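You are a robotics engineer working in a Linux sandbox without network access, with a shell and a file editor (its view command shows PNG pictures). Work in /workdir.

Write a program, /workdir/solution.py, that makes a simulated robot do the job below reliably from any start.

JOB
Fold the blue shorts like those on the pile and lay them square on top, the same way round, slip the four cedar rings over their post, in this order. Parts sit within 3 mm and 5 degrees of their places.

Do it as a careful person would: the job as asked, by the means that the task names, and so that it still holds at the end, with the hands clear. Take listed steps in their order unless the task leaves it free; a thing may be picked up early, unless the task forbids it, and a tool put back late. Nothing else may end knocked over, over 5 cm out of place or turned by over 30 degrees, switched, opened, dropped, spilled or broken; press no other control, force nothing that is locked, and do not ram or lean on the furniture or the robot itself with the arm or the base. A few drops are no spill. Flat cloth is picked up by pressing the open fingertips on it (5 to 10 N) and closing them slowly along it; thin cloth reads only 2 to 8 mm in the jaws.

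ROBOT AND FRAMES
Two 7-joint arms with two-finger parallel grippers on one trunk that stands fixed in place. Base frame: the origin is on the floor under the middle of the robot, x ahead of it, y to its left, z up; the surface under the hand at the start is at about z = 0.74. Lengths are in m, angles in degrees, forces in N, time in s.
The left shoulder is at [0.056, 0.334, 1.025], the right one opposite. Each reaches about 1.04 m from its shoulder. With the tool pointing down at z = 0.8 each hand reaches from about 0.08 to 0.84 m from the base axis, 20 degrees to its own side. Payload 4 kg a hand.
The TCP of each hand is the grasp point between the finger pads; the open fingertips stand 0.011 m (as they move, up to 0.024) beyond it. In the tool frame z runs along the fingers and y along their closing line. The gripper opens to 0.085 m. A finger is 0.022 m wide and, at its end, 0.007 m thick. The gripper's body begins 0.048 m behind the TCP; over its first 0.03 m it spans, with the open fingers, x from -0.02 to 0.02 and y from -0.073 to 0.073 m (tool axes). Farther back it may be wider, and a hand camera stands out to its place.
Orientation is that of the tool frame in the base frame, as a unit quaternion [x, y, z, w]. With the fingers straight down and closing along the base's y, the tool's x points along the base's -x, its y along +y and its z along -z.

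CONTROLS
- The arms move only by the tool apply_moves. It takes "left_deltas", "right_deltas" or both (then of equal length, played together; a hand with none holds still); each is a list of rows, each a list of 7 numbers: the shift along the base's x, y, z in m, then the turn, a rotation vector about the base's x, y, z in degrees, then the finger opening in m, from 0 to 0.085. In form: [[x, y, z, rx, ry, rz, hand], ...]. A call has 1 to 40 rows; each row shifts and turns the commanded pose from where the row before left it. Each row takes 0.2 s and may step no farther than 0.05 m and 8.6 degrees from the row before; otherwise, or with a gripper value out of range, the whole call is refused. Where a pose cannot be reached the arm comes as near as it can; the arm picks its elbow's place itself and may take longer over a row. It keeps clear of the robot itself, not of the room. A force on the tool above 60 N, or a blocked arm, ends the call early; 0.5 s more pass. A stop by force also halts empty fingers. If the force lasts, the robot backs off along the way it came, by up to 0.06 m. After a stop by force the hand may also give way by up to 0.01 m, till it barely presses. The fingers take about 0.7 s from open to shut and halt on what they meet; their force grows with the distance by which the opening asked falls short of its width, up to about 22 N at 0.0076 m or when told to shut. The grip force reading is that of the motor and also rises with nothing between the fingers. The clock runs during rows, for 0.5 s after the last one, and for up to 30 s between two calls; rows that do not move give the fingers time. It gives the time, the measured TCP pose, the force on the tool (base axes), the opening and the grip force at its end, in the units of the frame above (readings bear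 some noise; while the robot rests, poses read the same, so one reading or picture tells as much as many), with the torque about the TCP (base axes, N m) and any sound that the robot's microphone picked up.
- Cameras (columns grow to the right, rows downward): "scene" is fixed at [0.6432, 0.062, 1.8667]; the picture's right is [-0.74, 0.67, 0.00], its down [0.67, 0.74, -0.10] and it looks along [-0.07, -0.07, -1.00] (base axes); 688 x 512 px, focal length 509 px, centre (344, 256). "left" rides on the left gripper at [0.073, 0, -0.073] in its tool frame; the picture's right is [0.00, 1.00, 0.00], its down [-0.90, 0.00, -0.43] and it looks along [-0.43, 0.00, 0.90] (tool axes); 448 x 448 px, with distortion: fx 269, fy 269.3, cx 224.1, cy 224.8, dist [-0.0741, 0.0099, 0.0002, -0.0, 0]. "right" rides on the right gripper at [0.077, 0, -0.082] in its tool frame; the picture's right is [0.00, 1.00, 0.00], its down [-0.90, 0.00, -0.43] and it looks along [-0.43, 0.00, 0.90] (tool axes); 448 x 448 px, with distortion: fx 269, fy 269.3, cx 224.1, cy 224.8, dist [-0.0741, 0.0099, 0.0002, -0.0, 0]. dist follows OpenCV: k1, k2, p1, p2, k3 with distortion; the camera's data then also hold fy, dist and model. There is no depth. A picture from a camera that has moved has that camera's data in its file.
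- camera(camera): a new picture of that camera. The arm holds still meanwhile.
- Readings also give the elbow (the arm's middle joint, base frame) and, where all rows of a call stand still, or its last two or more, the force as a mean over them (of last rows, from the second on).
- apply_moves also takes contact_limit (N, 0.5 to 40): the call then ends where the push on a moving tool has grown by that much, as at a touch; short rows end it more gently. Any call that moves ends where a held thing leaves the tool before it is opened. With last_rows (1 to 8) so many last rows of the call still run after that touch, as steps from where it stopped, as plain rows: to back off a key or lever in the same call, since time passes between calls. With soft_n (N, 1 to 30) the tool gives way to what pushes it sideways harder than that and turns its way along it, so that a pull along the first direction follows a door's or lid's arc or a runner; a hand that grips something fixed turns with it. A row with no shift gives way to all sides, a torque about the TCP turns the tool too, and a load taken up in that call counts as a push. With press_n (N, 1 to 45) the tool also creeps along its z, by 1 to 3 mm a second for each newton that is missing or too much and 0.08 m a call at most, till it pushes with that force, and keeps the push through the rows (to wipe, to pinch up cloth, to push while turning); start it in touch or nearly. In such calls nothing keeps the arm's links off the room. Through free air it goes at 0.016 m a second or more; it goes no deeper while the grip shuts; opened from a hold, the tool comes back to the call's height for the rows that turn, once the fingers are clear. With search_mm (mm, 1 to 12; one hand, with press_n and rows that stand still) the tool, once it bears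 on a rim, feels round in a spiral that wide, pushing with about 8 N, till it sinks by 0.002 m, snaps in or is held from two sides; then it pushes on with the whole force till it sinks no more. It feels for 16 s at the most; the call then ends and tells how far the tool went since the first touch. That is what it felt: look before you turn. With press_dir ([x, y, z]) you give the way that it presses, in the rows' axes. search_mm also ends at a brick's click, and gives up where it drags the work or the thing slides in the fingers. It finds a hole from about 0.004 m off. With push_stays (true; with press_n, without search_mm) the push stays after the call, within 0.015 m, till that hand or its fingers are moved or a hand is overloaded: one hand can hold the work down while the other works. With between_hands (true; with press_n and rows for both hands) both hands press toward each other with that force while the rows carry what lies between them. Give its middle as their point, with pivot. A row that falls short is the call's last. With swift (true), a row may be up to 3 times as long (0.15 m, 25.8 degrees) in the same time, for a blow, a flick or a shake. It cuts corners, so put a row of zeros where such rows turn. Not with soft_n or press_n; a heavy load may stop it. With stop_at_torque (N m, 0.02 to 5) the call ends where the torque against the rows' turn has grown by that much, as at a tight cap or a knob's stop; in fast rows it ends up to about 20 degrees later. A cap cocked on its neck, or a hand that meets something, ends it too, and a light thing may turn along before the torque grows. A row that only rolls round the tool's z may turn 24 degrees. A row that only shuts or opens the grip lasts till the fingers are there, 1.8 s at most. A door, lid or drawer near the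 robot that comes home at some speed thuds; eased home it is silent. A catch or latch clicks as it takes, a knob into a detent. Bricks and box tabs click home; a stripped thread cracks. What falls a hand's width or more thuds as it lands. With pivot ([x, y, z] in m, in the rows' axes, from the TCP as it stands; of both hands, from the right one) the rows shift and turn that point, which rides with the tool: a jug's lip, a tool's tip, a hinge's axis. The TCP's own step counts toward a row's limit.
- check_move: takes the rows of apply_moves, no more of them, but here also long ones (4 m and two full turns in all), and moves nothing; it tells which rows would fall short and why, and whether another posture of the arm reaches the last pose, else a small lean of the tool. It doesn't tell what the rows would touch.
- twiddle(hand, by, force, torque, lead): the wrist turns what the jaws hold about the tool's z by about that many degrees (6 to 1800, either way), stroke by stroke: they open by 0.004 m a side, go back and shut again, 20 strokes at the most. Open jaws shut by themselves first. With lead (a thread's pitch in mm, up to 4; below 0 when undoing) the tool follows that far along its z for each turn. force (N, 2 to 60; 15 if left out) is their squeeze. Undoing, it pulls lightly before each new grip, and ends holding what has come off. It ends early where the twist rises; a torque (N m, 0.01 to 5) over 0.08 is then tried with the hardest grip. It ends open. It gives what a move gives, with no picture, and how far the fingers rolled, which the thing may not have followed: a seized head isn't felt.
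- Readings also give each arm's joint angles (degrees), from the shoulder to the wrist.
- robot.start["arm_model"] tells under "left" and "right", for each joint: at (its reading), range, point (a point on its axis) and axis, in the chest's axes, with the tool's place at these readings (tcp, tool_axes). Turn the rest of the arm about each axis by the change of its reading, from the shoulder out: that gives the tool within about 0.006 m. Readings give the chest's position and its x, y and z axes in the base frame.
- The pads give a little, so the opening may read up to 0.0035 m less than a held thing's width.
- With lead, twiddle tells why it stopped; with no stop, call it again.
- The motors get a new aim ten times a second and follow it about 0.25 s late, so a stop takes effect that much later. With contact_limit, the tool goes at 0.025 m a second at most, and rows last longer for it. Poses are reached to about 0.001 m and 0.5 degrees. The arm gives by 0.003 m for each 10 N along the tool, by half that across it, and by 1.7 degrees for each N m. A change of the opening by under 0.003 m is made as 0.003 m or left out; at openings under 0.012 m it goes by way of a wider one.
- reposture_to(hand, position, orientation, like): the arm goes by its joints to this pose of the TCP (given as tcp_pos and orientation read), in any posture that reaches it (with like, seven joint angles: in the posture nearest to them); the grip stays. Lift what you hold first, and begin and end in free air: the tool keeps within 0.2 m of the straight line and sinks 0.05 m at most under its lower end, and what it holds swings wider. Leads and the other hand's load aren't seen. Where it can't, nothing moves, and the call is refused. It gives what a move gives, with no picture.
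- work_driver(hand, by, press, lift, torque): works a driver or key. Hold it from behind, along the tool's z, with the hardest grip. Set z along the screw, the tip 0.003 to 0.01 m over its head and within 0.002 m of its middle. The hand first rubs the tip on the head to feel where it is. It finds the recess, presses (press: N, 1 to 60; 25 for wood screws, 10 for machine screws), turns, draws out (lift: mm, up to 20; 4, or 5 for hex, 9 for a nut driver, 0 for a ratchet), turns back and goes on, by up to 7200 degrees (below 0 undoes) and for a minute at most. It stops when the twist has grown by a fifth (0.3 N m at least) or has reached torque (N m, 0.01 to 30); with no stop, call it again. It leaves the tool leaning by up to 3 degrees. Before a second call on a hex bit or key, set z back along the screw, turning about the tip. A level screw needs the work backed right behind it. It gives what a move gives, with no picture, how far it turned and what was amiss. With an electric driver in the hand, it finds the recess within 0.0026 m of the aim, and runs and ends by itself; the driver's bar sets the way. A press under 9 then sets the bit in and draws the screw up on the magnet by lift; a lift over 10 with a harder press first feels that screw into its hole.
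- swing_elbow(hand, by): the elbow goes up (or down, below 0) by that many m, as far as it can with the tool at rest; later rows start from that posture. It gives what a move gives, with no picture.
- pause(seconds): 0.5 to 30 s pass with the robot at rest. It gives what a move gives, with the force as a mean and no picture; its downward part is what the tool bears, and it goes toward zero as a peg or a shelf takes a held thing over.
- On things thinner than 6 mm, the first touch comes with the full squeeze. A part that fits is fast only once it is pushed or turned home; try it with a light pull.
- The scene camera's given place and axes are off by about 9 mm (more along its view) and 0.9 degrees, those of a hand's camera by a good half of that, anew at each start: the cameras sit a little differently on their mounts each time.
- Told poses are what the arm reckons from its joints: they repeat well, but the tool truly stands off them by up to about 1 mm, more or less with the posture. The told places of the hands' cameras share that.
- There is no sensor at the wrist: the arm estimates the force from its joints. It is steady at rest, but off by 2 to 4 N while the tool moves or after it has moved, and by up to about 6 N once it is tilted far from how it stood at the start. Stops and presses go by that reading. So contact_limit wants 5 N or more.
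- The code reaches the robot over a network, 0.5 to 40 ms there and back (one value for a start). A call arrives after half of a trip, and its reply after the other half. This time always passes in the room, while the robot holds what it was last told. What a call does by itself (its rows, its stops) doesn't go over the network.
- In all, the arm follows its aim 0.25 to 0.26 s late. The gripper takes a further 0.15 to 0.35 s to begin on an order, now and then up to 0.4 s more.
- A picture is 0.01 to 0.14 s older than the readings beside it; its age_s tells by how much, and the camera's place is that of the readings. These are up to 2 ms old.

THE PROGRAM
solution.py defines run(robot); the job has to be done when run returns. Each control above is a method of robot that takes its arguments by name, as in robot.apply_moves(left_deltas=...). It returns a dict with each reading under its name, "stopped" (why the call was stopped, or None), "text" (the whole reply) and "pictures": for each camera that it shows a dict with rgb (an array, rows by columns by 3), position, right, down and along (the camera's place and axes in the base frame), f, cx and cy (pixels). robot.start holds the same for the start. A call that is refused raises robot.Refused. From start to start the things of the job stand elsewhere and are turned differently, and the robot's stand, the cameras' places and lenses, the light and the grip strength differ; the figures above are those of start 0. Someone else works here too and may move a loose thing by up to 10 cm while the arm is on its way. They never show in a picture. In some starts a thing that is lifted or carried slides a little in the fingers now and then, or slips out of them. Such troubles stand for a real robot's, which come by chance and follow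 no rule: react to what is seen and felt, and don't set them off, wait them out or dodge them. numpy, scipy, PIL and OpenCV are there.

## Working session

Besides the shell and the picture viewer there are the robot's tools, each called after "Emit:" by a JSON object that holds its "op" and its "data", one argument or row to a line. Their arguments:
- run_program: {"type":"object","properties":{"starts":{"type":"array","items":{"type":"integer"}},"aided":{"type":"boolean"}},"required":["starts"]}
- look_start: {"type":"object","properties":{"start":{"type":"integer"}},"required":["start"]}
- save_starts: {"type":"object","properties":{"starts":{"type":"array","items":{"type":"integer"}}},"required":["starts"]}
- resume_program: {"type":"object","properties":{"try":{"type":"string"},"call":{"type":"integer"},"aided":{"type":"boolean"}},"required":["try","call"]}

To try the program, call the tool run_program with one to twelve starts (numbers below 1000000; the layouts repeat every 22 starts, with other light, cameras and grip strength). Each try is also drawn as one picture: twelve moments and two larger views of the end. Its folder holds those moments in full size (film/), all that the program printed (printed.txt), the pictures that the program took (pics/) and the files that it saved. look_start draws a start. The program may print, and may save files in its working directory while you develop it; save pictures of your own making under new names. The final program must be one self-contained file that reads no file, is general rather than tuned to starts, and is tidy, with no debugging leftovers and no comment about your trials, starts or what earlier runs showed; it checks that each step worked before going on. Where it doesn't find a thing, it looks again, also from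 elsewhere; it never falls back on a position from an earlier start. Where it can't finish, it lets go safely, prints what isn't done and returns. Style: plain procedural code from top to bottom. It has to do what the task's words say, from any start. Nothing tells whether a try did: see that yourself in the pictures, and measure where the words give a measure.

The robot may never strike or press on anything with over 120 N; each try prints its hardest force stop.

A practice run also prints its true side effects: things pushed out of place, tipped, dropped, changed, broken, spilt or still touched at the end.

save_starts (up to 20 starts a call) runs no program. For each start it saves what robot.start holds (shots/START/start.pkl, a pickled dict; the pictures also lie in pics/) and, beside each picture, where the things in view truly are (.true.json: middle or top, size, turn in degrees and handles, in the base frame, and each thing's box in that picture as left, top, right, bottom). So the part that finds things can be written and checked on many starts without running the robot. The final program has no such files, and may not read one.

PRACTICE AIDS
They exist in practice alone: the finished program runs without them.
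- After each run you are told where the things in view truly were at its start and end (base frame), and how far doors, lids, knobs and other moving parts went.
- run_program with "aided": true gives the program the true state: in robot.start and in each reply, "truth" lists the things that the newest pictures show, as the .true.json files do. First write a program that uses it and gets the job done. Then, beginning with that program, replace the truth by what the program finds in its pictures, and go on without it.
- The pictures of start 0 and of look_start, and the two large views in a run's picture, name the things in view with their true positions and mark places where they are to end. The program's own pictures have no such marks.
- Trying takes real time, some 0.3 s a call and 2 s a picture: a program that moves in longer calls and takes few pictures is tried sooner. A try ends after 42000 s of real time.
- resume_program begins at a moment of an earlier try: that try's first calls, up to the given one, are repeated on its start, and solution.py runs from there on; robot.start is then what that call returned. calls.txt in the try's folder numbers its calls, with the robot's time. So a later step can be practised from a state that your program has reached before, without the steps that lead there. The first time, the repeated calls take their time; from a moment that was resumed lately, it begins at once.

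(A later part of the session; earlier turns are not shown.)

```bash
cd /workdir; ls; wc -l src/*.py; cat src/f.py
```

```text
all.sh
cache
cloth.py
dg.py
dry.py
ed.py
fake.py
final_026.py
fl.py
gs.py
hc.py
hf.py
hs.py
hv.py
jit.py
lab.py
lay.py
log.txt
mk.sh
mont.py
mos.py
nt.py
nv.py
op.py
op1.py
ops.py
pb.py
pb2.py
pics
piles.pkl
pk.py
plans.py
plans2.py
plans3.py
plans4.py
pt.py
pv.py
real.py
runs
sc.py
seq.py
sf.py
sg.py
shots
show.py
side.py
sim.py
solution.py
sp.py
src
src_018
src_020
src_021
src_023
src_024
src_025
src_026
st.py
st2.py
start0
strips.py
t1.py
t10.py
t11.py
t12.py
t13.py
t14.py
t2.py
t3.py
t4.py
t5.py
t6.py
t7.py
t8.py
t9.py
tab.py
tv.py
util.py
v
views.py
world.py
wq.py
wv.py
x1.py
x2.py
x3.py
x4.py
x5.py
x6.py
x7.py
y1.py
y2.py
y3.py
y4.py
y5.py
y6.py
y7.py
    45 src/a1.py
   133 src/b.py
    56 src/base0.py
    68 src/base1.py
    22 src/base2.py
   225 src/c.py
    77 src/d.py
    13 src/e1.py
    38 src/e10.py
     2 src/e11.py
    23 src/e2.py
    15 src/e3.py
    20 src/e4.py
    27 src/e5.py
    31 src/e6.py
    33 src/e7.py
    43 src/e8.py
   131 src/e9.py
   496 src/f.py
   197 src/l.py
   266 src/m.py
   166 src/p.py
   224 src/r.py
   120 src/s.py
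    32 src/v1.py
     7 src/v2.py
    23 src/z.py
  2533 total


# ---------------------------------------------------------------- handling the cloth

HEAP, WAIST_BITE, CROSS_BITES, CROSS_FOLD, END_PITCH, LAYER = 0.075, 0.05, {"left": 0.035, "right": 0.05}, 0.25, 45, 0.0022


def fingertip(hand):
    return position(hand) + orientation(hand).apply([0, 0, 0.02])


def holding(hand, tip, rotation):
    """The pose that has the shut fingertips at tip, tipped as far as the reach needs and clear of table and pile."""
    rotation = reaching(hand, tip - rotation.apply([0, 0, 0.02]), rotation)
    rotation = reaching(hand, tip - rotation.apply([0, 0, 0.02]), rotation)
    p = tip - rotation.apply([0, 0, 0.02])
    ground = TABLE + 0.003 + PILE_HEIGHT * (on_pile(p, 0.04) > 0)
    return at(p, max(p[2], ground + hangs_below(rotation, 0.035))), rotation


def grip_way(hand, point, inward, opening, bite=0.0, layers=0, facing=None, lean=0):
    """Waypoints that press the open fingertips on the cloth, and waypoints that close them.

    Without a bite both fingers close on the point. With one, the point is on the cloth's edge: the inner finger rests on
    the layers that far inside while the outer one sweeps along the table and gathers them.
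    """
    def tipping(width):
        return turn(leftward(inward), -min(np.degrees(layers * LAYER / (width + 0.008)), 13))

    def pose(width, rotation):
        tipped = tipping(width) * rotation
        sweep = inward * (bite - width - 0.004) + tipping(width).apply(inward) * (width / 2 + 0.004) - 0.0035 * UP
        return at(point, TABLE + 0.001) + (sweep if bite else 0) - tip_offset(tipped, width), tipped

    wrists = [point + inward * (bite and bite - width / 2) - WRIST * tipping(width).apply(-UP) for width in (opening, 0.014)]
    rotation = level(hand, at(max(wrists, key=lambda p: span(p, shoulder(hand))), TABLE + 0.07), inward, lean)
    if facing is not None and rotation.apply([1, 0, 0]) @ facing < 0 and lean_of(rotation) < 28:
        rotation = rotation * turn(UP, 180)
    p, tipped = pose(opening, rotation)
    down = [(p + height * UP, tipped, opening, rows) for height, rows in ((0.05, 1), (0.008, 2), (0, 1))]
    widths = np.linspace(opening, 0.014, 5)[1:] if bite else [0.045] * int(opening > 0.055)
    return down, [(*pose(width, rotation), width) for width in widths] + [(*pose(0.014 if bite else 0.035, rotation), 0.0)]


def pinch_way(hand, point, closing, opening, lean=0):
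    """A pinch that closes along the given direction if the arm can manage that, else as near to it as it can."""
    easiest = wrap(2 * (outward(hand, point) + 90 - heading(closing))) / 2
    for part in np.linspace(0.7 * (lean > 0), 1, 10):
        inward = way(heading(closing) + part * easiest)
        if lean_of(level(hand, at(point, TABLE + 0.05), inward)) < 56 and strain(hand, point, inward) < 0.015:
            break
    return grip_way(hand, point, inward, opening, lean=lean)


def manageable(ways):
    """Whether the arms reach these grips and keep clear of each other."""
    poses = {hand: ways[hand][0][0][:2] for hand in ways}
    return all(slack(hand, *poses[hand]) > -0.006 for hand in ways) and (len(ways) == 1 or crowding(
        {hand: poses[hand][0] for hand in HANDS}, {hand: poses[hand][1].apply(UP) for hand in HANDS}) < 0.015)


def pinches(points, closings, opening):
    """Ways for the left and the right hand to pinch two points, leaning apart if the arms need the room. Or None."""
    if off_table(np.array(points), 0.008).any():
        return None
    for leans in ((0, 0), (32, 0), (0, 32), (32, 32), (52, 0), (0, 52), (52, 52)):
        ways = {hand: pinch_way(hand, point, closing, opening, lean) for hand, point, closing, lean in zip(HANDS, points, closings, leans)}
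        if manageable(ways):
            return ways
    return None


def hover(hand, p, rotation):
    above = at(p, TABLE + HOVER - 0.03)
    return travel(hand, above, reaching(hand, above, rotation))


def holds(hand):
    return now["opening"][hand] == 0 and 0.0012 < gap(hand) < 0.032


def let_go(aways):
    """Open, and draw each hand off the cloth along its direction."""
    ways = {}
    for hand, away in aways.items():
        p, rotation = position(hand), orientation(hand)
        off, clear = p + 0.04 * away + 0.018 * UP, at(p + 0.05 * away, max(p[2] + 0.018, TABLE + HOVER))
        off, clear = (q - over(np.linalg.norm(q - shoulder(hand)), 1.015) * way(outward(hand, q)) for q in (off, clear))
        ways[hand] = [(None, None, min(gap(hand) + 0.028, OPEN)), (off, reaching(hand, off, rotation)),
                      (clear, reaching(hand, clear, rotation), OPEN)]
    if not move(ways):
        for hand in aways:
            rise(hand)


def unroll():
    """Let go of the cross fold: the outer fingers sweep the gathered cloth out again, then both hands draw back."""
    ways = {}
    for hand in HANDS:
        rotation, opening = orientation(hand), CROSS_BITES[hand] + 0.015
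        swept = position(hand) + (opening - gap(hand)) / 2 * unit(at(position(hand) - position(other(hand)))) + 0.004 * UP
        back = swept - 0.05 * rotation.apply(UP) + 0.02 * UP
        ways[hand] = [(swept, rotation, opening, 2), (back,), (at(back, TABLE + HOVER), None, OPEN)]
    if not move(ways):
        for hand in HANDS:
            rise(hand)


def grip(ways):
    """Take the cloth with each hand along its waypoints. If any hand misses, all let go."""
    for hand in sorted(HANDS, key=lambda hand: hand == now["looked"], reverse=True):
        hover(hand, *ways[hand][0][0][:2]) if hand in ways else rest(hand)
    move({hand: ways[hand][0] for hand in ways})
    if all(np.linalg.norm(position(hand) - ways[hand][0][-1][0]) < 0.02 for hand in ways):
        move({hand: ways[hand][1] for hand in ways})
    if all(holds(hand) for hand in ways):
        return True
    let_go({hand: np.zeros(3) for hand in ways})
    return False


def carry(ways):
    """Play waypoints with cloth in hand. After a stop, go on with the rest, so that the cloth still comes down gently."""
    while not move(ways) and any(holds(hand) for hand in ways):
        reached = np.argmin(sum(np.linalg.norm(np.array([p[0] for p in ways[hand]]) - position(hand), axis=1) for hand in ways))
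        ways = {hand: points[reached + 1:] for hand, points in ways.items()}
        if not all(ways.values()):
            break
    return all(holds(hand) for hand in ways)


def within_reach(tips):
    """Places for the fingertips, shifted together until the arms can hold cloth there."""
    front, ahead = now["table"]
    for hand in list(tips) * 6:
        arm = tips[hand] - shoulder(hand)
        pull = (over(0.36, span(arm, 0)) - over(np.linalg.norm(arm), 1.03)) * unit(at(arm)) - over((tips[hand] - front) @ ahead, 0.63) * ahead
        tips = {h: tip + pull for h, tip in tips.items()}
    return tips


def tauten(height, most):
    """Lift the cloth, draw the hands apart until it pulls, and tell how far apart they should stay."""
    middle, line = (fingertip("left") + fingertip("right")) / 2, at(fingertip("left") - fingertip("right"))

    def apart(width):
        tips = within_reach({hand: at(middle + SIDE[hand] * width / 2 * unit(line), TABLE + height) for hand in HANDS})
        return {hand: [holding(hand, tips[hand], orientation(hand))] for hand in HANDS}

    width = span(line, 0) - 0.006
    if carry(apart(width)) and most > width:
        move(apart(most), step=np.clip((most - width) / 25, 0.003, 0.005), contact_limit=7)
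    return np.linalg.norm(fingertip("left") - fingertip("right")) - 0.003


def lay(lead, plan, width, lengths, onto_pile=False):
    """Lift the cloth with both hands till it hangs free, then lower it on a slope so that it comes to lie flat behind them."""
    _, place, forward = plan
    ground, pitch = TABLE + onto_pile * (PILE_HEIGHT + 0.006), onto_pile * END_PITCH
    middle, line = (fingertip("left") + fingertip("right")) / 2, fingertip("left") - fingertip("right")
    first, last = (wrap(heading(v) - 90) + 90 for v in (line, SIDE[lead] * leftward(forward)))

    def tips(centre, angle, hang):
        heights = {hand: ground + 0.01 + hang * (lengths[hand] + 0.02) for hand in HANDS}
        half = np.sqrt(width ** 2 - (heights["left"] - heights["right"]) ** 2) / 2
        return within_reach({hand: at(centre + SIDE[hand] * half * way(angle), heights[hand]) for hand in HANDS})

    run = (place - sum(tips(place - (max(lengths.values()) + 0.08) * forward, last, 1).values()) / 2) @ forward
    stages = [(middle + part * (place - run * forward - middle), first + part * (last - first), hang, 0, rows)
              for part, hang, rows in ((0.1, 0.85, 1), (0.3, 1, 1), (0.55, 1, 1), (0.85, 1, 1), (1, 1, 3))]
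    stages += [(place - part * run * forward, last, hang, 1 - part, 3) for part, hang in ((0.8, 0.83), (0.55, 0.56), (0.28, 0.28), (0, 0))]

    def waypoints(hand, lean):
        yaw = outward(hand, position(hand)) + wrap(yaw_of(orientation(hand)) - outward(hand, position(hand)))
        for centre, angle, hang, laid, rows in stages:
            tip = tips(centre, angle, hang)[hand]
            out = outward(hand, tip)
            rotation = turn(way(angle - 90), -13 * SIDE[hand] * (width < 0.25)) * upright(out + np.clip(yaw + angle - first - out, -140, 140))
            yield *holding(hand, tip, turn(leftward(forward), pitch * laid) * turn(way(out - 90), lean) * rotation), None, rows

    def tightness(ways):
        places = {hand: np.array([point[0] for point in ways[hand]]) for hand in HANDS}
        return over(crowding(places, {hand: np.array([point[1].apply(UP) for point in ways[hand]]) for hand in HANDS}), 0.01).sum()

    held = carry(min(({hand: list(waypoints(hand, lean)) for hand, lean in zip(HANDS, leans)}
                      for leans in ((0, 0), (35, 0), (0, 35), (60, 0), (0, 60))), key=tightness))
    now["released"] = [fingertip(hand) for hand in HANDS]
    held = held and span(np.mean(now["released"], 0), place) < 0.04
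    if onto_pile:
        unroll()
    else:
        let_go({hand: unit(0.6 * forward + SIDE[hand] * way(last)) for hand in HANDS})
    now["shorts"] = np.array([place - 0.5 * max(lengths.values()) * forward])
    return held


def fetch(a, b):
    """Pull the shorts by one of two points to where the hands can take both."""
    spots = on_table(np.arange(0.04, 0.5, 0.02)[:, None], np.arange(-0.4, 0.5, 0.02)).reshape(-1, 3)
    blocked = on_pile(spots, 0.08) + sum(over(0.15, span(spots, thing["place"])) for thing in now["things"])
    options = []
    for point, second in ((a, b), (b, a)):
        follows = spots + unit(at(second - spots)) * np.minimum(span(second, spots), span(a, b))[:, None]
        cost = np.minimum(taking_cost(spots, follows), taking_cost(follows, spots)) + 10 * blocked
        cost += 0.1 * abs(span(spots, point) - 0.15) + over(span(a, b), span(second, spots))
        cost += 3 * over(dot(unit(at(spots - point)), unit(at(now["shorts"].mean(0) - point))), -0.1)
        for hand in HANDS:
            total = cost + 10 * (strain(hand, point) + strain(hand, spots)) + 30 * off_table(point, 0.015)
            options.append((total.min(), hand, point, spots[total.argmin()]))
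    _, hand, point, goal = min(options, key=lambda option: option[0])
    if grip({hand: pinch_way(hand, point, unit(at(goal - point)), 0.045)}):
        rotation = upright(yaw_of(orientation(hand)))
        carry({hand: [holding(hand, at(p, TABLE + z), rotation) for p, z in ((point, 0.04), (goal, 0.04), (goal, 0.012))]})
        let_go({hand: unit(at(goal - point))})


def corner_pairs(view, corners, waist, inset):
    """Pairs of points to hang the shorts from, the best first: worth, left point, right point, the hand at the waist.

    Good ones are sewn corners at both ends of a long, smooth edge, best of all a side seam; in a heap, those farthest
    apart. Bad ones have a twist between them, or are the last pair again.
    """
    found, pairs, cells = [], [], view["points"][view["mask"] > 0][::10]
    lobes = [view["points"][lobe][::5] for lobe in blobs(view["distance"] < -0.043, 12)]
    for point, inward, sewn in corners:
        if waist and span(waist["band"], point).min() < 0.085:
            sewn = 1 if not waist["seam"] or span(point, waist["seam"][0]) > 0.16 else -0.5
        lobe = min(((span(lobe, point).min(), k) for k, lobe in enumerate(lobes + [point + 0.16 * inward[None]])))[1]
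        found.append((point + inset * inward, 0.05 * sewn + now["dice"].normal(0, 0.01 * min(now["tries"], 4)), lobe))
    for k, (a, first, lobe) in enumerate(found):
        for b, second, second_lobe in found[:k]:
            if span(a, b) > 0.19:
                left, holder = (dot(cells - a, leftward(b - a)) > 0).mean(), None
                inner = 0.01 * np.sign(left - 0.5) * leftward(unit(b - a))
                worth = (0.42 - abs(span(a, b) - 0.42)) * (5 if view["area"] < HEAP else 1)
                worth += first + second - 2 * view["area"] * min(left, 1 - left)
                worth -= min(0.2 * roughness(view, a + inner, b + inner), 0.1) + 0.3 * (lobe != second_lobe)
                worth -= 0.2 * all(min(span(a, p), span(b, p)) < 0.07 for p in now["released"])
                for end, side in waist["sides"] if waist else []:
                    for hand, p, q in (("left", a, b), ("right", b, a)):
                        if span(p, end) < 0.05:
                            worth += max(0.6 * (unit(q - p) @ side - 0.8), -0.06)
                            holder = hand if unit(q - p) @ side > 0.8 else holder
                pairs += [(worth, a, b, holder), (worth, b, a, holder and other(holder))]
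    return sorted(pairs, key=lambda pair: -pair[0])


def lead_for(view, left, right):
    """The hand that leads when cloth held at these points is laid the same way up. Turned over, its held edge would curl."""
    aside = dot(view["edge"] - right, leftward(left - right))
    return "left" if aside.max() + aside.min() > 0 else "right"


def open_out(view, pairs):
    """Hang the shorts from one of these pairs of points and lay them down again.

    Pinched well inside the outline, only the uppermost layer comes along, so that a fold falls open.
    """
    def cost(pair):
        worth, left, right, holder = pair
        return 0.1 * (taking_cost(left, right) + now["openings"][lead_for(view, left, right), holder][0]) - worth

    for worth, *points, holder in sorted(pairs[:10], key=cost):
        ways = pinches(points, [way(outward(hand, p) + 90) for hand, p in zip(HANDS, points)], 0.05)
        if ways:
            if grip(ways):
                lead, width = lead_for(view, *points), tauten(0.28, 0.475)
                width = width if width < 0.466 else 0.4
                lay(lead, plan_opening(lead, width, holder), width, dict.fromkeys(HANDS, 0.44))
            return
    fetch(*pairs[0][1:3])


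def spread(ends):
    """Hang the shorts from both ends of the waistband and lay them flat. False if the hands did not get both ends."""
    options = []
    for lead in HANDS:
        points, closings = zip(*ends[::SIDE[lead]])
        ways = pinches(points, closings, 0.04)
        if ways:
            plan = plan_spreading(lead, heading(points[0] - points[1]))
            options.append((taking_cost(*points) + plan[0], lead, plan, ways))
    if not options:
        fetch(ends[0][0], ends[1][0])
        return False
    _, lead, plan, ways = min(options, key=lambda option: option[0])
    return grip(ways) and lay(lead, plan, tauten(0.25, WAIST - 0.03), dict.fromkeys(HANDS, 0.44))


def halving_grips(view, seam, down):
    """The hand for the hems, both hands' ways to their grips, and where the fingers meet the two hems. Or None."""
    legs = find_legs(view, seam - BAND * down, down)
    if not legs:
        return None
    middle = leave(view, seam, -down)
    bite = np.clip(span(middle, seam) + WAIST_BITE - BAND, WAIST_BITE, OPEN - 0.02)
    down = unit(at((legs[0] + legs[1]) / 2 - middle))
    tips = [corner - 0.025 * down + side * 0.02 * leftward(down) for corner, side in zip(legs, (1, -1))]
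    across = unit(at(tips[1] - tips[0]))
    across = across if span(*tips) > 0.04 and abs(across @ down) < 0.45 else -leftward(down)
    hems = (tips[0] + tips[1]) / 2
    for lead in sorted(HANDS, key=lambda hand: halving_cost(hand, middle, hems) + now["halving"][hand][0]):
        for lean in (0, 40, 54):
            ways = {lead: grip_way(lead, hems, across, OPEN),
                    other(lead): grip_way(other(lead), middle, down, bite + 0.02, bite, 2, lean=lean)}
            if manageable(ways):
                return lead, ways, tips
    return None


def slide(hand, start, end):
    """Press the shut fingertips on the cloth and push it along the table."""
    (press, _), (slid, _) = (pinch_way(hand, p, way(outward(hand, p) + 90), 0.0) for p in (start, end))
    rest(other(hand))
    hover(hand, *press[0][:2])
    go(hand, opening=0.0)
    move({hand: press + [(*slid[-1][:3], 3), slid[0]]})


def halve(lead, ways, tips):
    """Fold the flat shorts lengthwise: hang them from their middle line and lay them down sideways.

    Returns the way from hems to waist of the folded shorts, or None.
    """
    if span(*tips) > 0.066:
        for tip, second in (tips, tips[::-1]):
            slide(lead, tip, (tip + second) / 2 + 0.027 * unit(tip - second))
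    if grip(ways) and lay(lead, now["halving"][lead], tauten(0.15, LENGTH - 0.02), {lead: 0.25, other(lead): 0.19}):
        return -leftward(now["halving"][lead][2])
    return None


def fold_grip(hand, view, origin, ahead):
    """A hand's ways to its end of the cross fold, closing as nearly along the fold as the arm's reach allows."""
    inward, bite = -SIDE[hand] * leftward(ahead), CROSS_BITES[hand]
    point = leave(view, placed((0, 0.13), origin, ahead), -inward)
    easier = np.sign(wrap(2 * (outward(hand, point) + 90 - heading(inward))))
    for skew in range(0, 31, 6):
        down, closing = grip_way(hand, point, way(heading(inward) + easier * skew), bite + 0.02, bite, 3.5, ahead)
        if all(slack(hand, *pose[:2]) > -0.004 for pose in down + closing):
            break
    return down, closing


def stack(view, origin, ahead, thinnest):
    """Take the halved shorts at both ends of their cross fold, let waist and legs hang, and lay them on the pile.

    Returns None if the grip missed or is too thin to hold both side seams, else whether the fold was brought to its place.
    """
    if not grip({hand: fold_grip(hand, view, origin, ahead) for hand in HANDS}):
        return None
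    if gap("right") < thinnest:
        return unroll()
    middle = (fingertip("left") + fingertip("right")) / 2
    sides = np.percentile((view["edge"] - middle) @ -leftward(ahead), (1, 99))
    place = placed((FOLDED_LENGTH + 0.011 - CROSS_FOLD, FOLDED_WIDTH / 2 - 0.012 - sides.mean()), *now["pile"])
    width = span(fingertip("left"), fingertip("right"))
    return lay("right", (0, place, -now["pile"][1]), width, dict.fromkeys(HANDS, CROSS_FOLD), onto_pile=True)


def touch_down(hand, point, closing, opening):
    """Lower the fingertips until they press on cloth of unknown thickness."""
    down, _ = pinch_way(hand, point, closing, opening)
    p, rotation = down[-1][:2]
    rest(other(hand))
    hover(hand, p, rotation)
    go(hand, p + 0.095 * UP, rotation, opening)
    go(hand, p + PILE_HEIGHT * (on_pile(point, 0) > 0) * UP, contact_limit=6)


def smooth(point):
    """Flatten the shorts on the pile: set the fingertips on them and open them across."""
    hand = nearest(point)
    touch_down(hand, point, leftward(now["pile"][1]), 0.013)
    rotation = orientation(hand)
    tip = position(hand) + tip_offset(rotation, 0.013) + 0.003 * UP
    move({hand: [(tip - tip_offset(rotation, opening), rotation, opening) for opening in np.linspace(0.013, 0.08, 5)]})
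    rise(hand)


def take_up(point):
    """Pinch the uppermost layer at a point, lift the shorts by it and draw them out over the free part of the table."""
    hand = nearest(point)
    touch_down(hand, point, way(outward(hand, point) + 90), 0.05)
    go(hand, position(hand) - 0.001 * UP, opening=0.0)
    if not holds(hand):
        return let_go({hand: np.zeros(3)})
    _, place, forward = now["spreading"][min(HANDS, key=lambda lead: now["spreading"][lead][0])]
    tips = [at(point, TABLE + 0.55)] + [at(place - back * forward, TABLE + z) for back, z in ((0.42, 0.55), (0.24, 0.25), (0, 0.01))]
    carry({hand: [holding(hand, within_reach({hand: tip})[hand], upright(outward(hand, tip))) for tip in tips]})
    let_go({hand: forward})
    now["shorts"] = np.array([place - 0.25 * forward])


def find_shorts(height, thickness):
    """Look at the shorts where they should be, or else search the table."""
    view = look(now["shorts"].mean(0), height, thickness)
    if view is None:
        places = [p for p in find_blue(scan()) if on_pile(p, 0) == 0]
        view = look(places[0]) if places else None
    if view:
        now["shorts"] = view["edge"]
    return view


def flatten_and_halve():
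    """Work the shorts flat and fold them lengthwise. Returns the way from their hems to their waist, or None."""
    spreads = tangled = 0
    while now["steps"] < STEPS:
        small = len(now["shorts"]) > 1 and np.ptp(now["shorts"], axis=0).max() < 0.36
        view = find_shorts(0.33 if small else 0.48, 0.012 if small else 0.005)
        now["steps"] += 1
        if view is None or view["area"] < 0.035:
            take_up((view["middle"] if view else placed(PILE_MIDDLE, *now["pile"])) + at(now["dice"].normal(0, 0.01, 3)))
            continue
        corners = find_corners(view)
        waist = find_waist(view, corners) if view["area"] > HEAP else None
        grips = waist and waist["seam"] and view["area"] > 0.148 and halving_grips(view, *waist["seam"])
        if grips:
            ahead = halve(*grips)
            if ahead is not None:
                return ahead
        elif waist and waist["whole"] and spreads < (6 if view["area"] > 0.18 else 3):
            spreads += 3 if spread(waist["ends"]) else 1
        elif waist and waist["tucked"] and view["area"] > 0.16 and now["tries"] % 2 and not spreads:
            spreads += 2 if spread(waist["tucked"]) else 1
        else:
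            spreads, tangled = 0, (tangled + 1) * (view["area"] < 0.125)
            pairs = corner_pairs(view, corners, waist, 0.05 if tangled % 5 == 3 else 0.024)
            if pairs and tangled % 5 < 4:
                open_out(view, pairs)
            else:
                take_up(pairs[0][1] if pairs else view["middle"])
            now["tries"] += 1
    return None


def lies_neatly(bare):
    """Whether the shorts on the pile are smooth, show their waistband along its far side, and stick out nowhere."""
    view = look(placed(PILE_MIDDLE, *now["pile"]), 0.5, PILE_HEIGHT + 0.01, pile=True)
    band = find_band(view) if view else None
    if band is None:
        return False
    outline, band = ((points - now["pile"][0]) @ np.c_[now["pile"][1], -leftward(now["pile"][1])] for points in (view["edge"], band))
    now.update(outline=outline, height=PILE_HEIGHT + 0.01)
    beyond = np.minimum(np.c_[-outline, outline - (FOLDED_LENGTH, FOLDED_WIDTH)].max(1), sample(bare, "distance", view["edge"]))
    slopes = np.hypot(*np.gradient(cv2.GaussianBlur(view["shade"], (0, 0), 1.5)))
    creases = slopes[depth_in(view["points"], *now["pile"], (0.03, 0.2), (-0.19, -0.05)) > 0].mean()
    return max(beyond.max() / 0.017, creases / 0.02, abs(band[:, 0].mean() + BAND - FOLDED_LENGTH) / 0.027) < 1 + now["steps"] / 50


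def fold_and_stack(ahead):
    """Put the halved shorts on the pile and judge them there. What is not neat is opened out again while there is time."""
    now["steps"] += 1
    for thinnest in (0.0035, 0.003, 0):
        view = find_shorts(0.44, 0.008)
        if view is None:
            return False
        origin, ahead, *apart = fit_shape(view, HALVED, [heading(ahead)])
        waist = span(*(leave(view, placed((0.21, 0.1), origin, ahead), side * leftward(ahead)) for side in (1, -1)))
        if max(np.percentile(np.hstack(apart), 90) - 0.027, waist - 0.228) > 0.005 * over(now["steps"], STEPS - 5):
            return False
        bare = look_at_pile()
        find_pile(bare)
        laid = stack(view, origin, ahead, thinnest) if bare else None
        if laid is not None:
            for spot in ((0.04, 0.2), (0.04, 0.07)) if laid else ():
                smooth(placed(spot, *now["pile"]))
            neat = lies_neatly(bare) and laid
            if neat or now["steps"] >= STEPS - 7:
                now.update(shorts=np.zeros((0, 3)), steps=STEPS)
            else:
                now.update(outline=PILE, height=PILE_HEIGHT - 0.004)
                take_up(placed((FOLDED_LENGTH - 0.035, 0.15), *now["pile"]))
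            return neat
    return False


def fold_shorts():
    """Work the shorts from a heap to the pile. Each step is judged by the next look, and a bad one is undone."""
    now.update(steps=0, tries=0, released=[UP], dice=np.random.default_rng(0))
    plan_unfolding()
    for attempt in range(4):
        view = find_shorts(0.33, 0.012) if barred(now["berth"]) else None
        pairs = view and barred(now["berth"]) and corner_pairs(view, find_corners(view), None, 0.024)
        if pairs:
            open_out(view, pairs)
            now["tries"] += 1
    move_pile(now["berth"], 0.025, True)
    now["berth"] = now["pile"]
    plan_unfolding()
    while now["steps"] < STEPS:
        ahead = flatten_and_halve()
        if ahead is not None and fold_and_stack(ahead):
            return True
    return False
```

```bash
cd /workdir; cat src/m.py; cat src/z.py; cat src/d.py; cat src/v2.py; cat all.sh
```

```text
"""Fold the shorts like those on the pile, lay them on top, then slip the cedar rings over their post."""
from itertools import zip_longest

import cv2
import numpy as np
from scipy.ndimage import gaussian_filter1d
from scipy.optimize import least_squares, minimize
from scipy.spatial.transform import Rotation

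UP = np.array([0.0, 0.0, 1.0])
HANDS = ("left", "right")
SIDE = {"left": 1, "right": -1}
UPPER_ARM, FOREARM, WRIST = 0.4208, 0.3143, 0.3095
OPEN, HOVER = 0.085, 0.16
TABLE, TABLE_LENGTH, TABLE_DEPTH = 0.74, 1.6, 0.72
RING_RADIUS, RING_THICKNESS, POST_RADIUS, POST_HEIGHT = 0.021, 0.015, 0.042, 0.085
WAIST, BAND, LENGTH, FOLDED_LENGTH, FOLDED_WIDTH, PILE_HEIGHT = 0.36, 0.04, 0.465, 0.26, 0.294, 0.032
# Outlines as (ahead, to the right), from the left end of the cross fold: the shorts folded lengthwise, and the pile.
HALVED = np.array([(0.25, 0), (-0.22, 0.024), (-0.22, 0.29), (-0.06, 0.287), (0.12, 0.243), (0.21, 0.195), (0.25, 0.19)])
PILE = np.array([(0, 0), (0.26, 0), (0.258, 0.184), (0.221, 0.186), (0.19, 0.204), (0.191, 0.278),
                 (0.178, 0.28), (0.178, 0.294), (0.04, 0.282), (0, 0.272)])
PILE_MIDDLE, PILE_GYRATION = (0.127, 0.145), 0.09
# Stretches of the pile's sides that a finger can push on, each running clockwise.
PILE_SIDES = np.array([((-0.01, 0.26), (-0.01, 0.03)), ((0.025, -0.012), (0.23, -0.012)),
                       ((0.272, 0.03), (0.272, 0.16)), ((0.16, 0.301), (0.025, 0.301))])
CELL, STEPS = 0.002, 26
now = {}


# ---------------------------------------------------------------- geometry

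def unit(v):
    return v / np.maximum(np.linalg.norm(v, axis=-1, keepdims=True), 1e-9)


def way(degrees):
    angle = np.radians(degrees)
    return np.stack([np.cos(angle), np.sin(angle), 0 * angle], -1)


def heading(v):
    return np.degrees(np.arctan2(v[..., 1], v[..., 0]))


def wrap(degrees):
    return (degrees + 180) % 360 - 180


def at(p, z=0.0):
    return p * [1, 1, 0] + z * UP


def leftward(v):
    return np.cross(UP, v)


def dot(a, b):
    return (a * b).sum(-1)


def span(a, b):
    return np.linalg.norm(at(a - b), axis=-1)


def over(value, limit):
    return np.maximum(value - limit, 0)


def frame(z, x):
    z = unit(z)
    x = unit(x - z * (x @ z))
    return Rotation.from_matrix(np.stack([x, np.cross(z, x), z], 1))


def turn(axis, degrees):
    return Rotation.from_rotvec(unit(np.asarray(axis, float)) * np.radians(degrees))


def depth_in(points, origin, ahead, lengthwise, leftwise):
    """How deep points lie in a level rectangle, given by its ranges ahead of and to the left of an origin."""
    a, b = dot(points - origin, ahead), dot(points - origin, leftward(ahead))
    return over(np.min([a - lengthwise[0], lengthwise[1] - a, b - leftwise[0], leftwise[1] - b], 0), 0)


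# ---------------------------------------------------------------- arms

def shoulder(hand):
    return now["shoulder"][hand]


def other(hand):
    return "right" if hand == "left" else "left"


def nearest(*points):
    return min(HANDS, key=lambda hand: max(span(p, shoulder(hand)) for p in points))


def position(hand):
    return np.array(now["reading"][hand + "_tcp_pos"])


def orientation(hand):
    return Rotation.from_quat(now["reading"][hand + "_orientation"])


def gap(hand):
    return now["reading"][hand + "_finger_gap"]


def elbow_for(wrist):
    """The raised elbow for a wrist, both measured from the shoulder."""
    reach = np.clip(np.linalg.norm(wrist, axis=-1, keepdims=True), 0.2, UPPER_ARM + FOREARM - 0.001)
    along = unit(wrist)
    base = (UPPER_ARM ** 2 - FOREARM ** 2 + reach ** 2) / (2 * reach)
    return base * along + np.sqrt(UPPER_ARM ** 2 - base ** 2) * unit(UP - along * along[..., 2:])


def slack(hand, p, rotation):
    """How far (m) a pose of the tool is inside the arm's limits."""
    z = rotation.apply(UP)
    wrist = p - WRIST * z - shoulder(hand)
    reach = np.linalg.norm(wrist)
    bend = np.degrees(np.arccos(np.clip(unit(wrist - elbow_for(wrist)) @ z, -1, 1)))
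    return min(UPPER_ARM + FOREARM - 0.012 - reach, reach - 0.27, (110 - bend) / 300)


def posture(hand, p, rotation):
    """Joint angles for a pose, with the elbow up."""
    wrist = p - WRIST * rotation.apply(UP) - shoulder(hand)
    upper, fore = unit(elbow_for(wrist)), unit(wrist - elbow_for(wrist))
    bend = np.degrees(np.arccos(upper @ fore))
    upper_frame = frame(upper, fore)
    hand_frame = (upper_frame * turn([0, 1, 0], bend)).inv() * rotation * turn(UP, 180)
    angles = []
    for joint in (upper_frame, hand_frame):
        a, b, c = joint.as_euler("ZYZ", degrees=True)
        angles.append((wrap(a + 180), -b, wrap(c + 180)) if abs(c if joint is upper_frame else a) > 90 else (a, b, c))
    (a, b, c), (d, e, f) = angles
    return [float(q) for q in (-SIDE[hand] * a, b, SIDE[hand] * c, bend, SIDE[hand] * d, e, SIDE[hand] * f)]


def lean_needed(hand, p, rotation, axis, most=110):
    """The least turn of the tool about an axis with which the arm reaches p."""
    options = []
    for lean in sorted(range(-50, most + 1, 2), key=abs):
        options.append((slack(hand, p, turn(axis, lean) * rotation), lean))
        if options[-1][0] > 0:
            break
    return max(options)[1]


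def reaching(hand, p, rotation):
    """The rotation, tipped away from the shoulder or toward it as far as the reach needs."""
    axis = np.cross(rotation.apply(UP), p - shoulder(hand))
    return turn(axis, lean_needed(hand, p, rotation, axis)) * rotation


def upright(yaw):
    """Fingers straight down, with the camera on the side of this heading."""
    return frame(-UP, way(yaw))


def level(hand, p, closing, least=0):
    """Fingers that close level along a direction, the camera outward, leaning as far as the reach needs."""
    toward = leftward(closing) * (1 if leftward(closing) @ (p - shoulder(hand)) >= 0 else -1)
    axis, rotation = -leftward(toward), upright(heading(toward))
    return turn(axis, max(least, lean_needed(hand, p, rotation, axis, 64))) * rotation


def lean_of(rotation):
    return np.degrees(np.arccos(np.clip(-rotation.apply(UP)[2], -1, 1)))


def yaw_of(rotation):
    return heading((turn(np.cross(rotation.apply(UP), -UP), lean_of(rotation)) * rotation).apply([1, 0, 0]))


def outward(hand, p):
    return heading(p - shoulder(hand))


def tip_length(opening):
    """How far the fingertips stand beyond the TCP."""
    return 0.024 - 0.93 * (0.057 - np.sqrt(0.057 ** 2 - (opening / 2 - 0.005) ** 2))


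def tip_offset(rotation, opening):
    """From the TCP to the lowest point of the fingertips, midway between them."""
    x, _, z = rotation.as_matrix().T
    return z * tip_length(opening) - x * 0.010 * np.clip(4 * x[2], -1, 1)


def hand_corners(opening):
    """Corners of the fingertips, the knuckles and the camera, in the tool's frame."""
    parts = [(0.011, opening / 2 + 0.007, tip_length(opening)), (0.02, 0.063 + 0.12 * opening, -0.048)]
    corners = [(sx * x, sy * y, z) for x, y, z in parts for sx in (1, -1) for sy in (1, -1)]
    return np.array(corners + [(0.11, 0.03, -0.065), (0.11, -0.03, -0.065)])


def hangs_below(rotation, opening):
    """How far the lowest part of the hand lies under the TCP."""
    return -rotation.apply(hand_corners(opening))[:, 2].min()


def move(ways, step=0.048, **options):
    """Play waypoints (position, rotation, opening, least rows) for one or both hands. None keeps a value."""
    last = {h: (position(h), orientation(h), now["opening"][h]) for h in ways}
    rows = {h: [] for h in ways}
    for points in zip_longest(*ways.values(), fillvalue=(None,)):
        count, steps = 1, {}
        for h, point in zip(ways, points):
            point = (*point, None, None, None)
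            goal = [old if new is None else new for old, new in zip(last[h], point)]
            shift, roll = goal[0] - last[h][0], (goal[1] * last[h][1].inv()).as_rotvec(degrees=True)
            count = max(count, np.linalg.norm(shift) / step, np.linalg.norm(roll) / 8.4, point[3] or 1)
            steps[h], last[h] = (shift, roll, last[h][2], goal[2]), goal
        count = int(np.ceil(count))
        for h, (shift, roll, first, final) in steps.items():
            for opening in np.linspace(first, final, count + 1)[1:]:
                rows[h].append([float(v) for v in (*shift / count, *roll / count, opening)])
    for first in range(0, len(rows[h]), 40):
        part = {h: rows[h][first:first + 40] for h in ways}
        now["reading"] = now["robot"].apply_moves(**{h + "_deltas": part[h] for h in ways}, **options)
        now["opening"].update({h: part[h][-1][6] for h in ways})
        if now["reading"]["stopped"]:
            return False
    return all(np.linalg.norm(position(h) - last[h][0]) < 0.025 for h in ways)


def go(hand, p=None, rotation=None, opening=None, rows=None, **options):
    return move({hand: [(p, rotation, opening, rows)]}, **options)


def rise(hand):
    """Take an empty hand straight up to where it can travel, and open it."""
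    p = at(position(hand), max(position(hand)[2], TABLE + HOVER))
    if p[2] > position(hand)[2] + 0.025 or now["opening"][hand] < OPEN:
        go(hand, p, reaching(hand, p, orientation(hand)), OPEN)


def travel(hand, p, rotation):
    """Bring an empty hand through free air to a pose, in the usual posture."""
    robot = now["robot"]
    rise(hand)
    try:
        now["reading"] = robot.reposture_to(hand=hand, position=[float(v) for v in p],
                                            orientation=[float(v) for v in rotation.as_quat()],
                                            like=posture(hand, p, rotation))
    except robot.Refused:
        go(hand, p, rotation)
    return np.linalg.norm(position(hand) - p) < 0.01


def rest(hand):
    p = shoulder(hand) + 0.40 * way(35 * SIDE[hand])
    if np.linalg.norm(position(hand) - p) > 0.01:
        travel(hand, p, upright(35 * SIDE[hand]))


def begin(robot):
    start = robot.start
    now.update(robot=robot, reading=start, opening={}, shoulder={}, mount={c: np.zeros(6) for c in start["pictures"]})
    for hand in HANDS:
        now["shoulder"][hand] = np.add(start["chest position"], start["arm_model"][hand]["point"][1])
        now["opening"][hand] = OPEN


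# ---------------------------------------------------------------- the job

def run(robot):
    begin(robot)
    if not survey():
        print("Not done: the shorts, the pile, the post or the rings were not found; nothing was moved.")
    else:
        place = now["pile"]
        make_room()
        if not fold_shorts():
            print("Not done: the shorts do not lie folded on the pile.")
        if not move_pile(place, 0.007, False):
            print("Not done: the pile is not back in its place.")
        if not return_post():
            print("Not done: the post is not back in its place.")
        if not thread_rings():
            print("Not done: not all four rings are on the post.")
    for hand in HANDS:
        rise(hand)
    for hand in HANDS:
        rest(hand)


# ---------------------------------------------------------------- dev
import time, os, pickle, traceback
T0 = time.time()
def fmt(x):
    if isinstance(x, (np.ndarray, float, np.floating)): return np.round(np.asarray(x, float), 3).tolist()
    if isinstance(x, (tuple, list)): return [fmt(y) for y in x]
    if isinstance(x, dict): return '<view>' if 'mask' in x else '<pic>' if 'rgb' in x else '<ways>' if 'left' in x and isinstance(x['left'], tuple) else {k: fmt(v) for k, v in x.items()}
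    if isinstance(x, Rotation): return 'R'
    return x
def log(*a):
    with open("log.txt", "a") as f: print(*[fmt(x) for x in a], file=f)
def note(tag, *hands):
    r = now["reading"]
    extra = [l for l in r['text'].split('\n') if l and not l.startswith(('stops so far', 'left_', 'right_', 'chest', 'time_s')) and 'allow a turn' not in l]
    log(f"   {tag} t={r['time_s']} real={time.time()-T0:.0f}", *[f"{h[0]}:{np.round(r[h+'_tcp_pos'],3).tolist()} lean{lean_of(orientation(h)):.0f} F{r[h+'_force']} g{r[h+'_finger_gap']}" for h in hands], extra or '')
_move, _travel = move, travel
def move(ways, **k):
    ok = _move(ways, **k); note('move' if ok else 'MOVE!', *ways); return ok
def travel(hand, p, rotation):
    ok = _travel(hand, p, rotation)
    if not ok: note('TRAVEL!', hand); log('   wanted', p)
    return ok
def photo(hand, tag=""):
    r = now["robot"].camera(camera=hand); now["n"] = now.get("n", 0) + 1
    if not tag: now["looked"] = hand
    p = dict(r["pictures"][hand], camera=hand, gap=gap(hand) if hand in HANDS else 0)
    for t in r.get("truth") or []:
        if t["name"] == "blue shorts": now["true"] = t
    pickle.dump(dict(pic=p, truth=r.get("truth"), mount=now["mount"][hand], t=now["reading"]["time_s"]), open(f"s{now['n']:03d}{tag}.pkl", "wb"))
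    if tag: log("   PHOTO", now["n"], tag, hand)
    return p
_look = look
def look(*a, **k):
    v = _look(*a, **k); now["v"] = now.get("v", 0) + 1
    log("VIEW", now["v"], "pic", now["n"], v and v["area"], {k: now.get("true", {}).get(k) for k in ("own_corners", "neck", "top_z", "lies_open")})
    if v: np.savez_compressed(f"v{now['v']:02d}.npz", origin=v["points"][0, 0], rgb=np.clip(v["rgb"], 0, 255).astype(np.uint8), mask=v["mask"])
    return v
def traced(name, args=True, result=True):
    f = globals()[name]
    def g(*a, **k):
        if args: log(">", name, f"real={time.time()-T0:.0f}", *(a if args is True else args(*a)))
        r = f(*a, **k)
        if result: log("<", name, r if result is True else result(r))
        return r
    globals()[name] = g
for n in ("calibrate", "shift", "thread", "lay", "halve", "stack", "move_pile", "drag", "push", "fetch", "take_up", "slide", "tauten", "make_room", "return_post", "thread_rings"): traced(n)
traced("fit_shape", False, lambda r: [r[0], r[1], r[2].max(), np.median(r[2])])
for n in ("find_legs", "find_table", "list_things", "grip", "spot", "fold_shorts"): traced(n, False)
traced("spread"); traced("open_out", lambda v, a: a[:1], False); traced("smooth"); traced("find_waist", False, lambda w: w and {k: w[k] for k in ("ends", "whole", "seam")})
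_survey = survey
def survey():
    ok = _survey(); log("SURVEY", ok, now["mount"], now.get("pile")); pickle.dump({k: now.get(k) for k in ("table", "pile", "mount", "things")}, open("world.pkl", "wb")); return ok
START = int(("x_start0" + os.getcwd()).split("start")[-1].split("_")[0].split("/")[0])
CAP = 1e9
_find_shorts = find_shorts
def find_shorts(*a):
    v = _find_shorts(*a)
    if time.time() - T0 > CAP + 1200 * (a[0] == 0.44): raise TimeoutError
    return v
_fold_shorts = fold_shorts
def fold_shorts():
    try: return _fold_shorts()
    except TimeoutError: log("TIME"); return False
    except Exception: log(traceback.format_exc()); print("EXC"); return False
_run = run
def run(robot):
    try: _run(robot)
    except Exception: log(traceback.format_exc()); print("EXC")
_find_pile = find_pile
def find_pile(view):
    guess = now["pile"]; v = _find_pile(view); o, a = now["pile"]
    log("PILE", placed(PILE_MIDDLE, o, a), heading(a), "guess", placed(PILE_MIDDLE, *guess), heading(guess[1])); return v
_choose = choose_berth
def choose_berth():
    b = _choose(); log("BERTH", placed(PILE_MIDDLE, *b), heading(b[1]), "from", placed(PILE_MIDDLE, *now["pile"]), heading(now["pile"][1])); return b
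CAP = 7200
_ln = lies_neatly
def lies_neatly(bare):
    ok = _ln(bare); log("NEAT", ok); log("TRUTH", now.get("true")); log("PILEPOSE", *now["pile"]); return ok
_po = plan_opening
def plan_opening(*a):
    r = _po(*a); log("OPENING", *a, r); return r
#!/bin/bash
cd /workdir; ./mk.sh src/m.py src/p.py src/c.py src/s.py src/r.py src/l.py src/b.py src/f.py src/z.py "$@"
```

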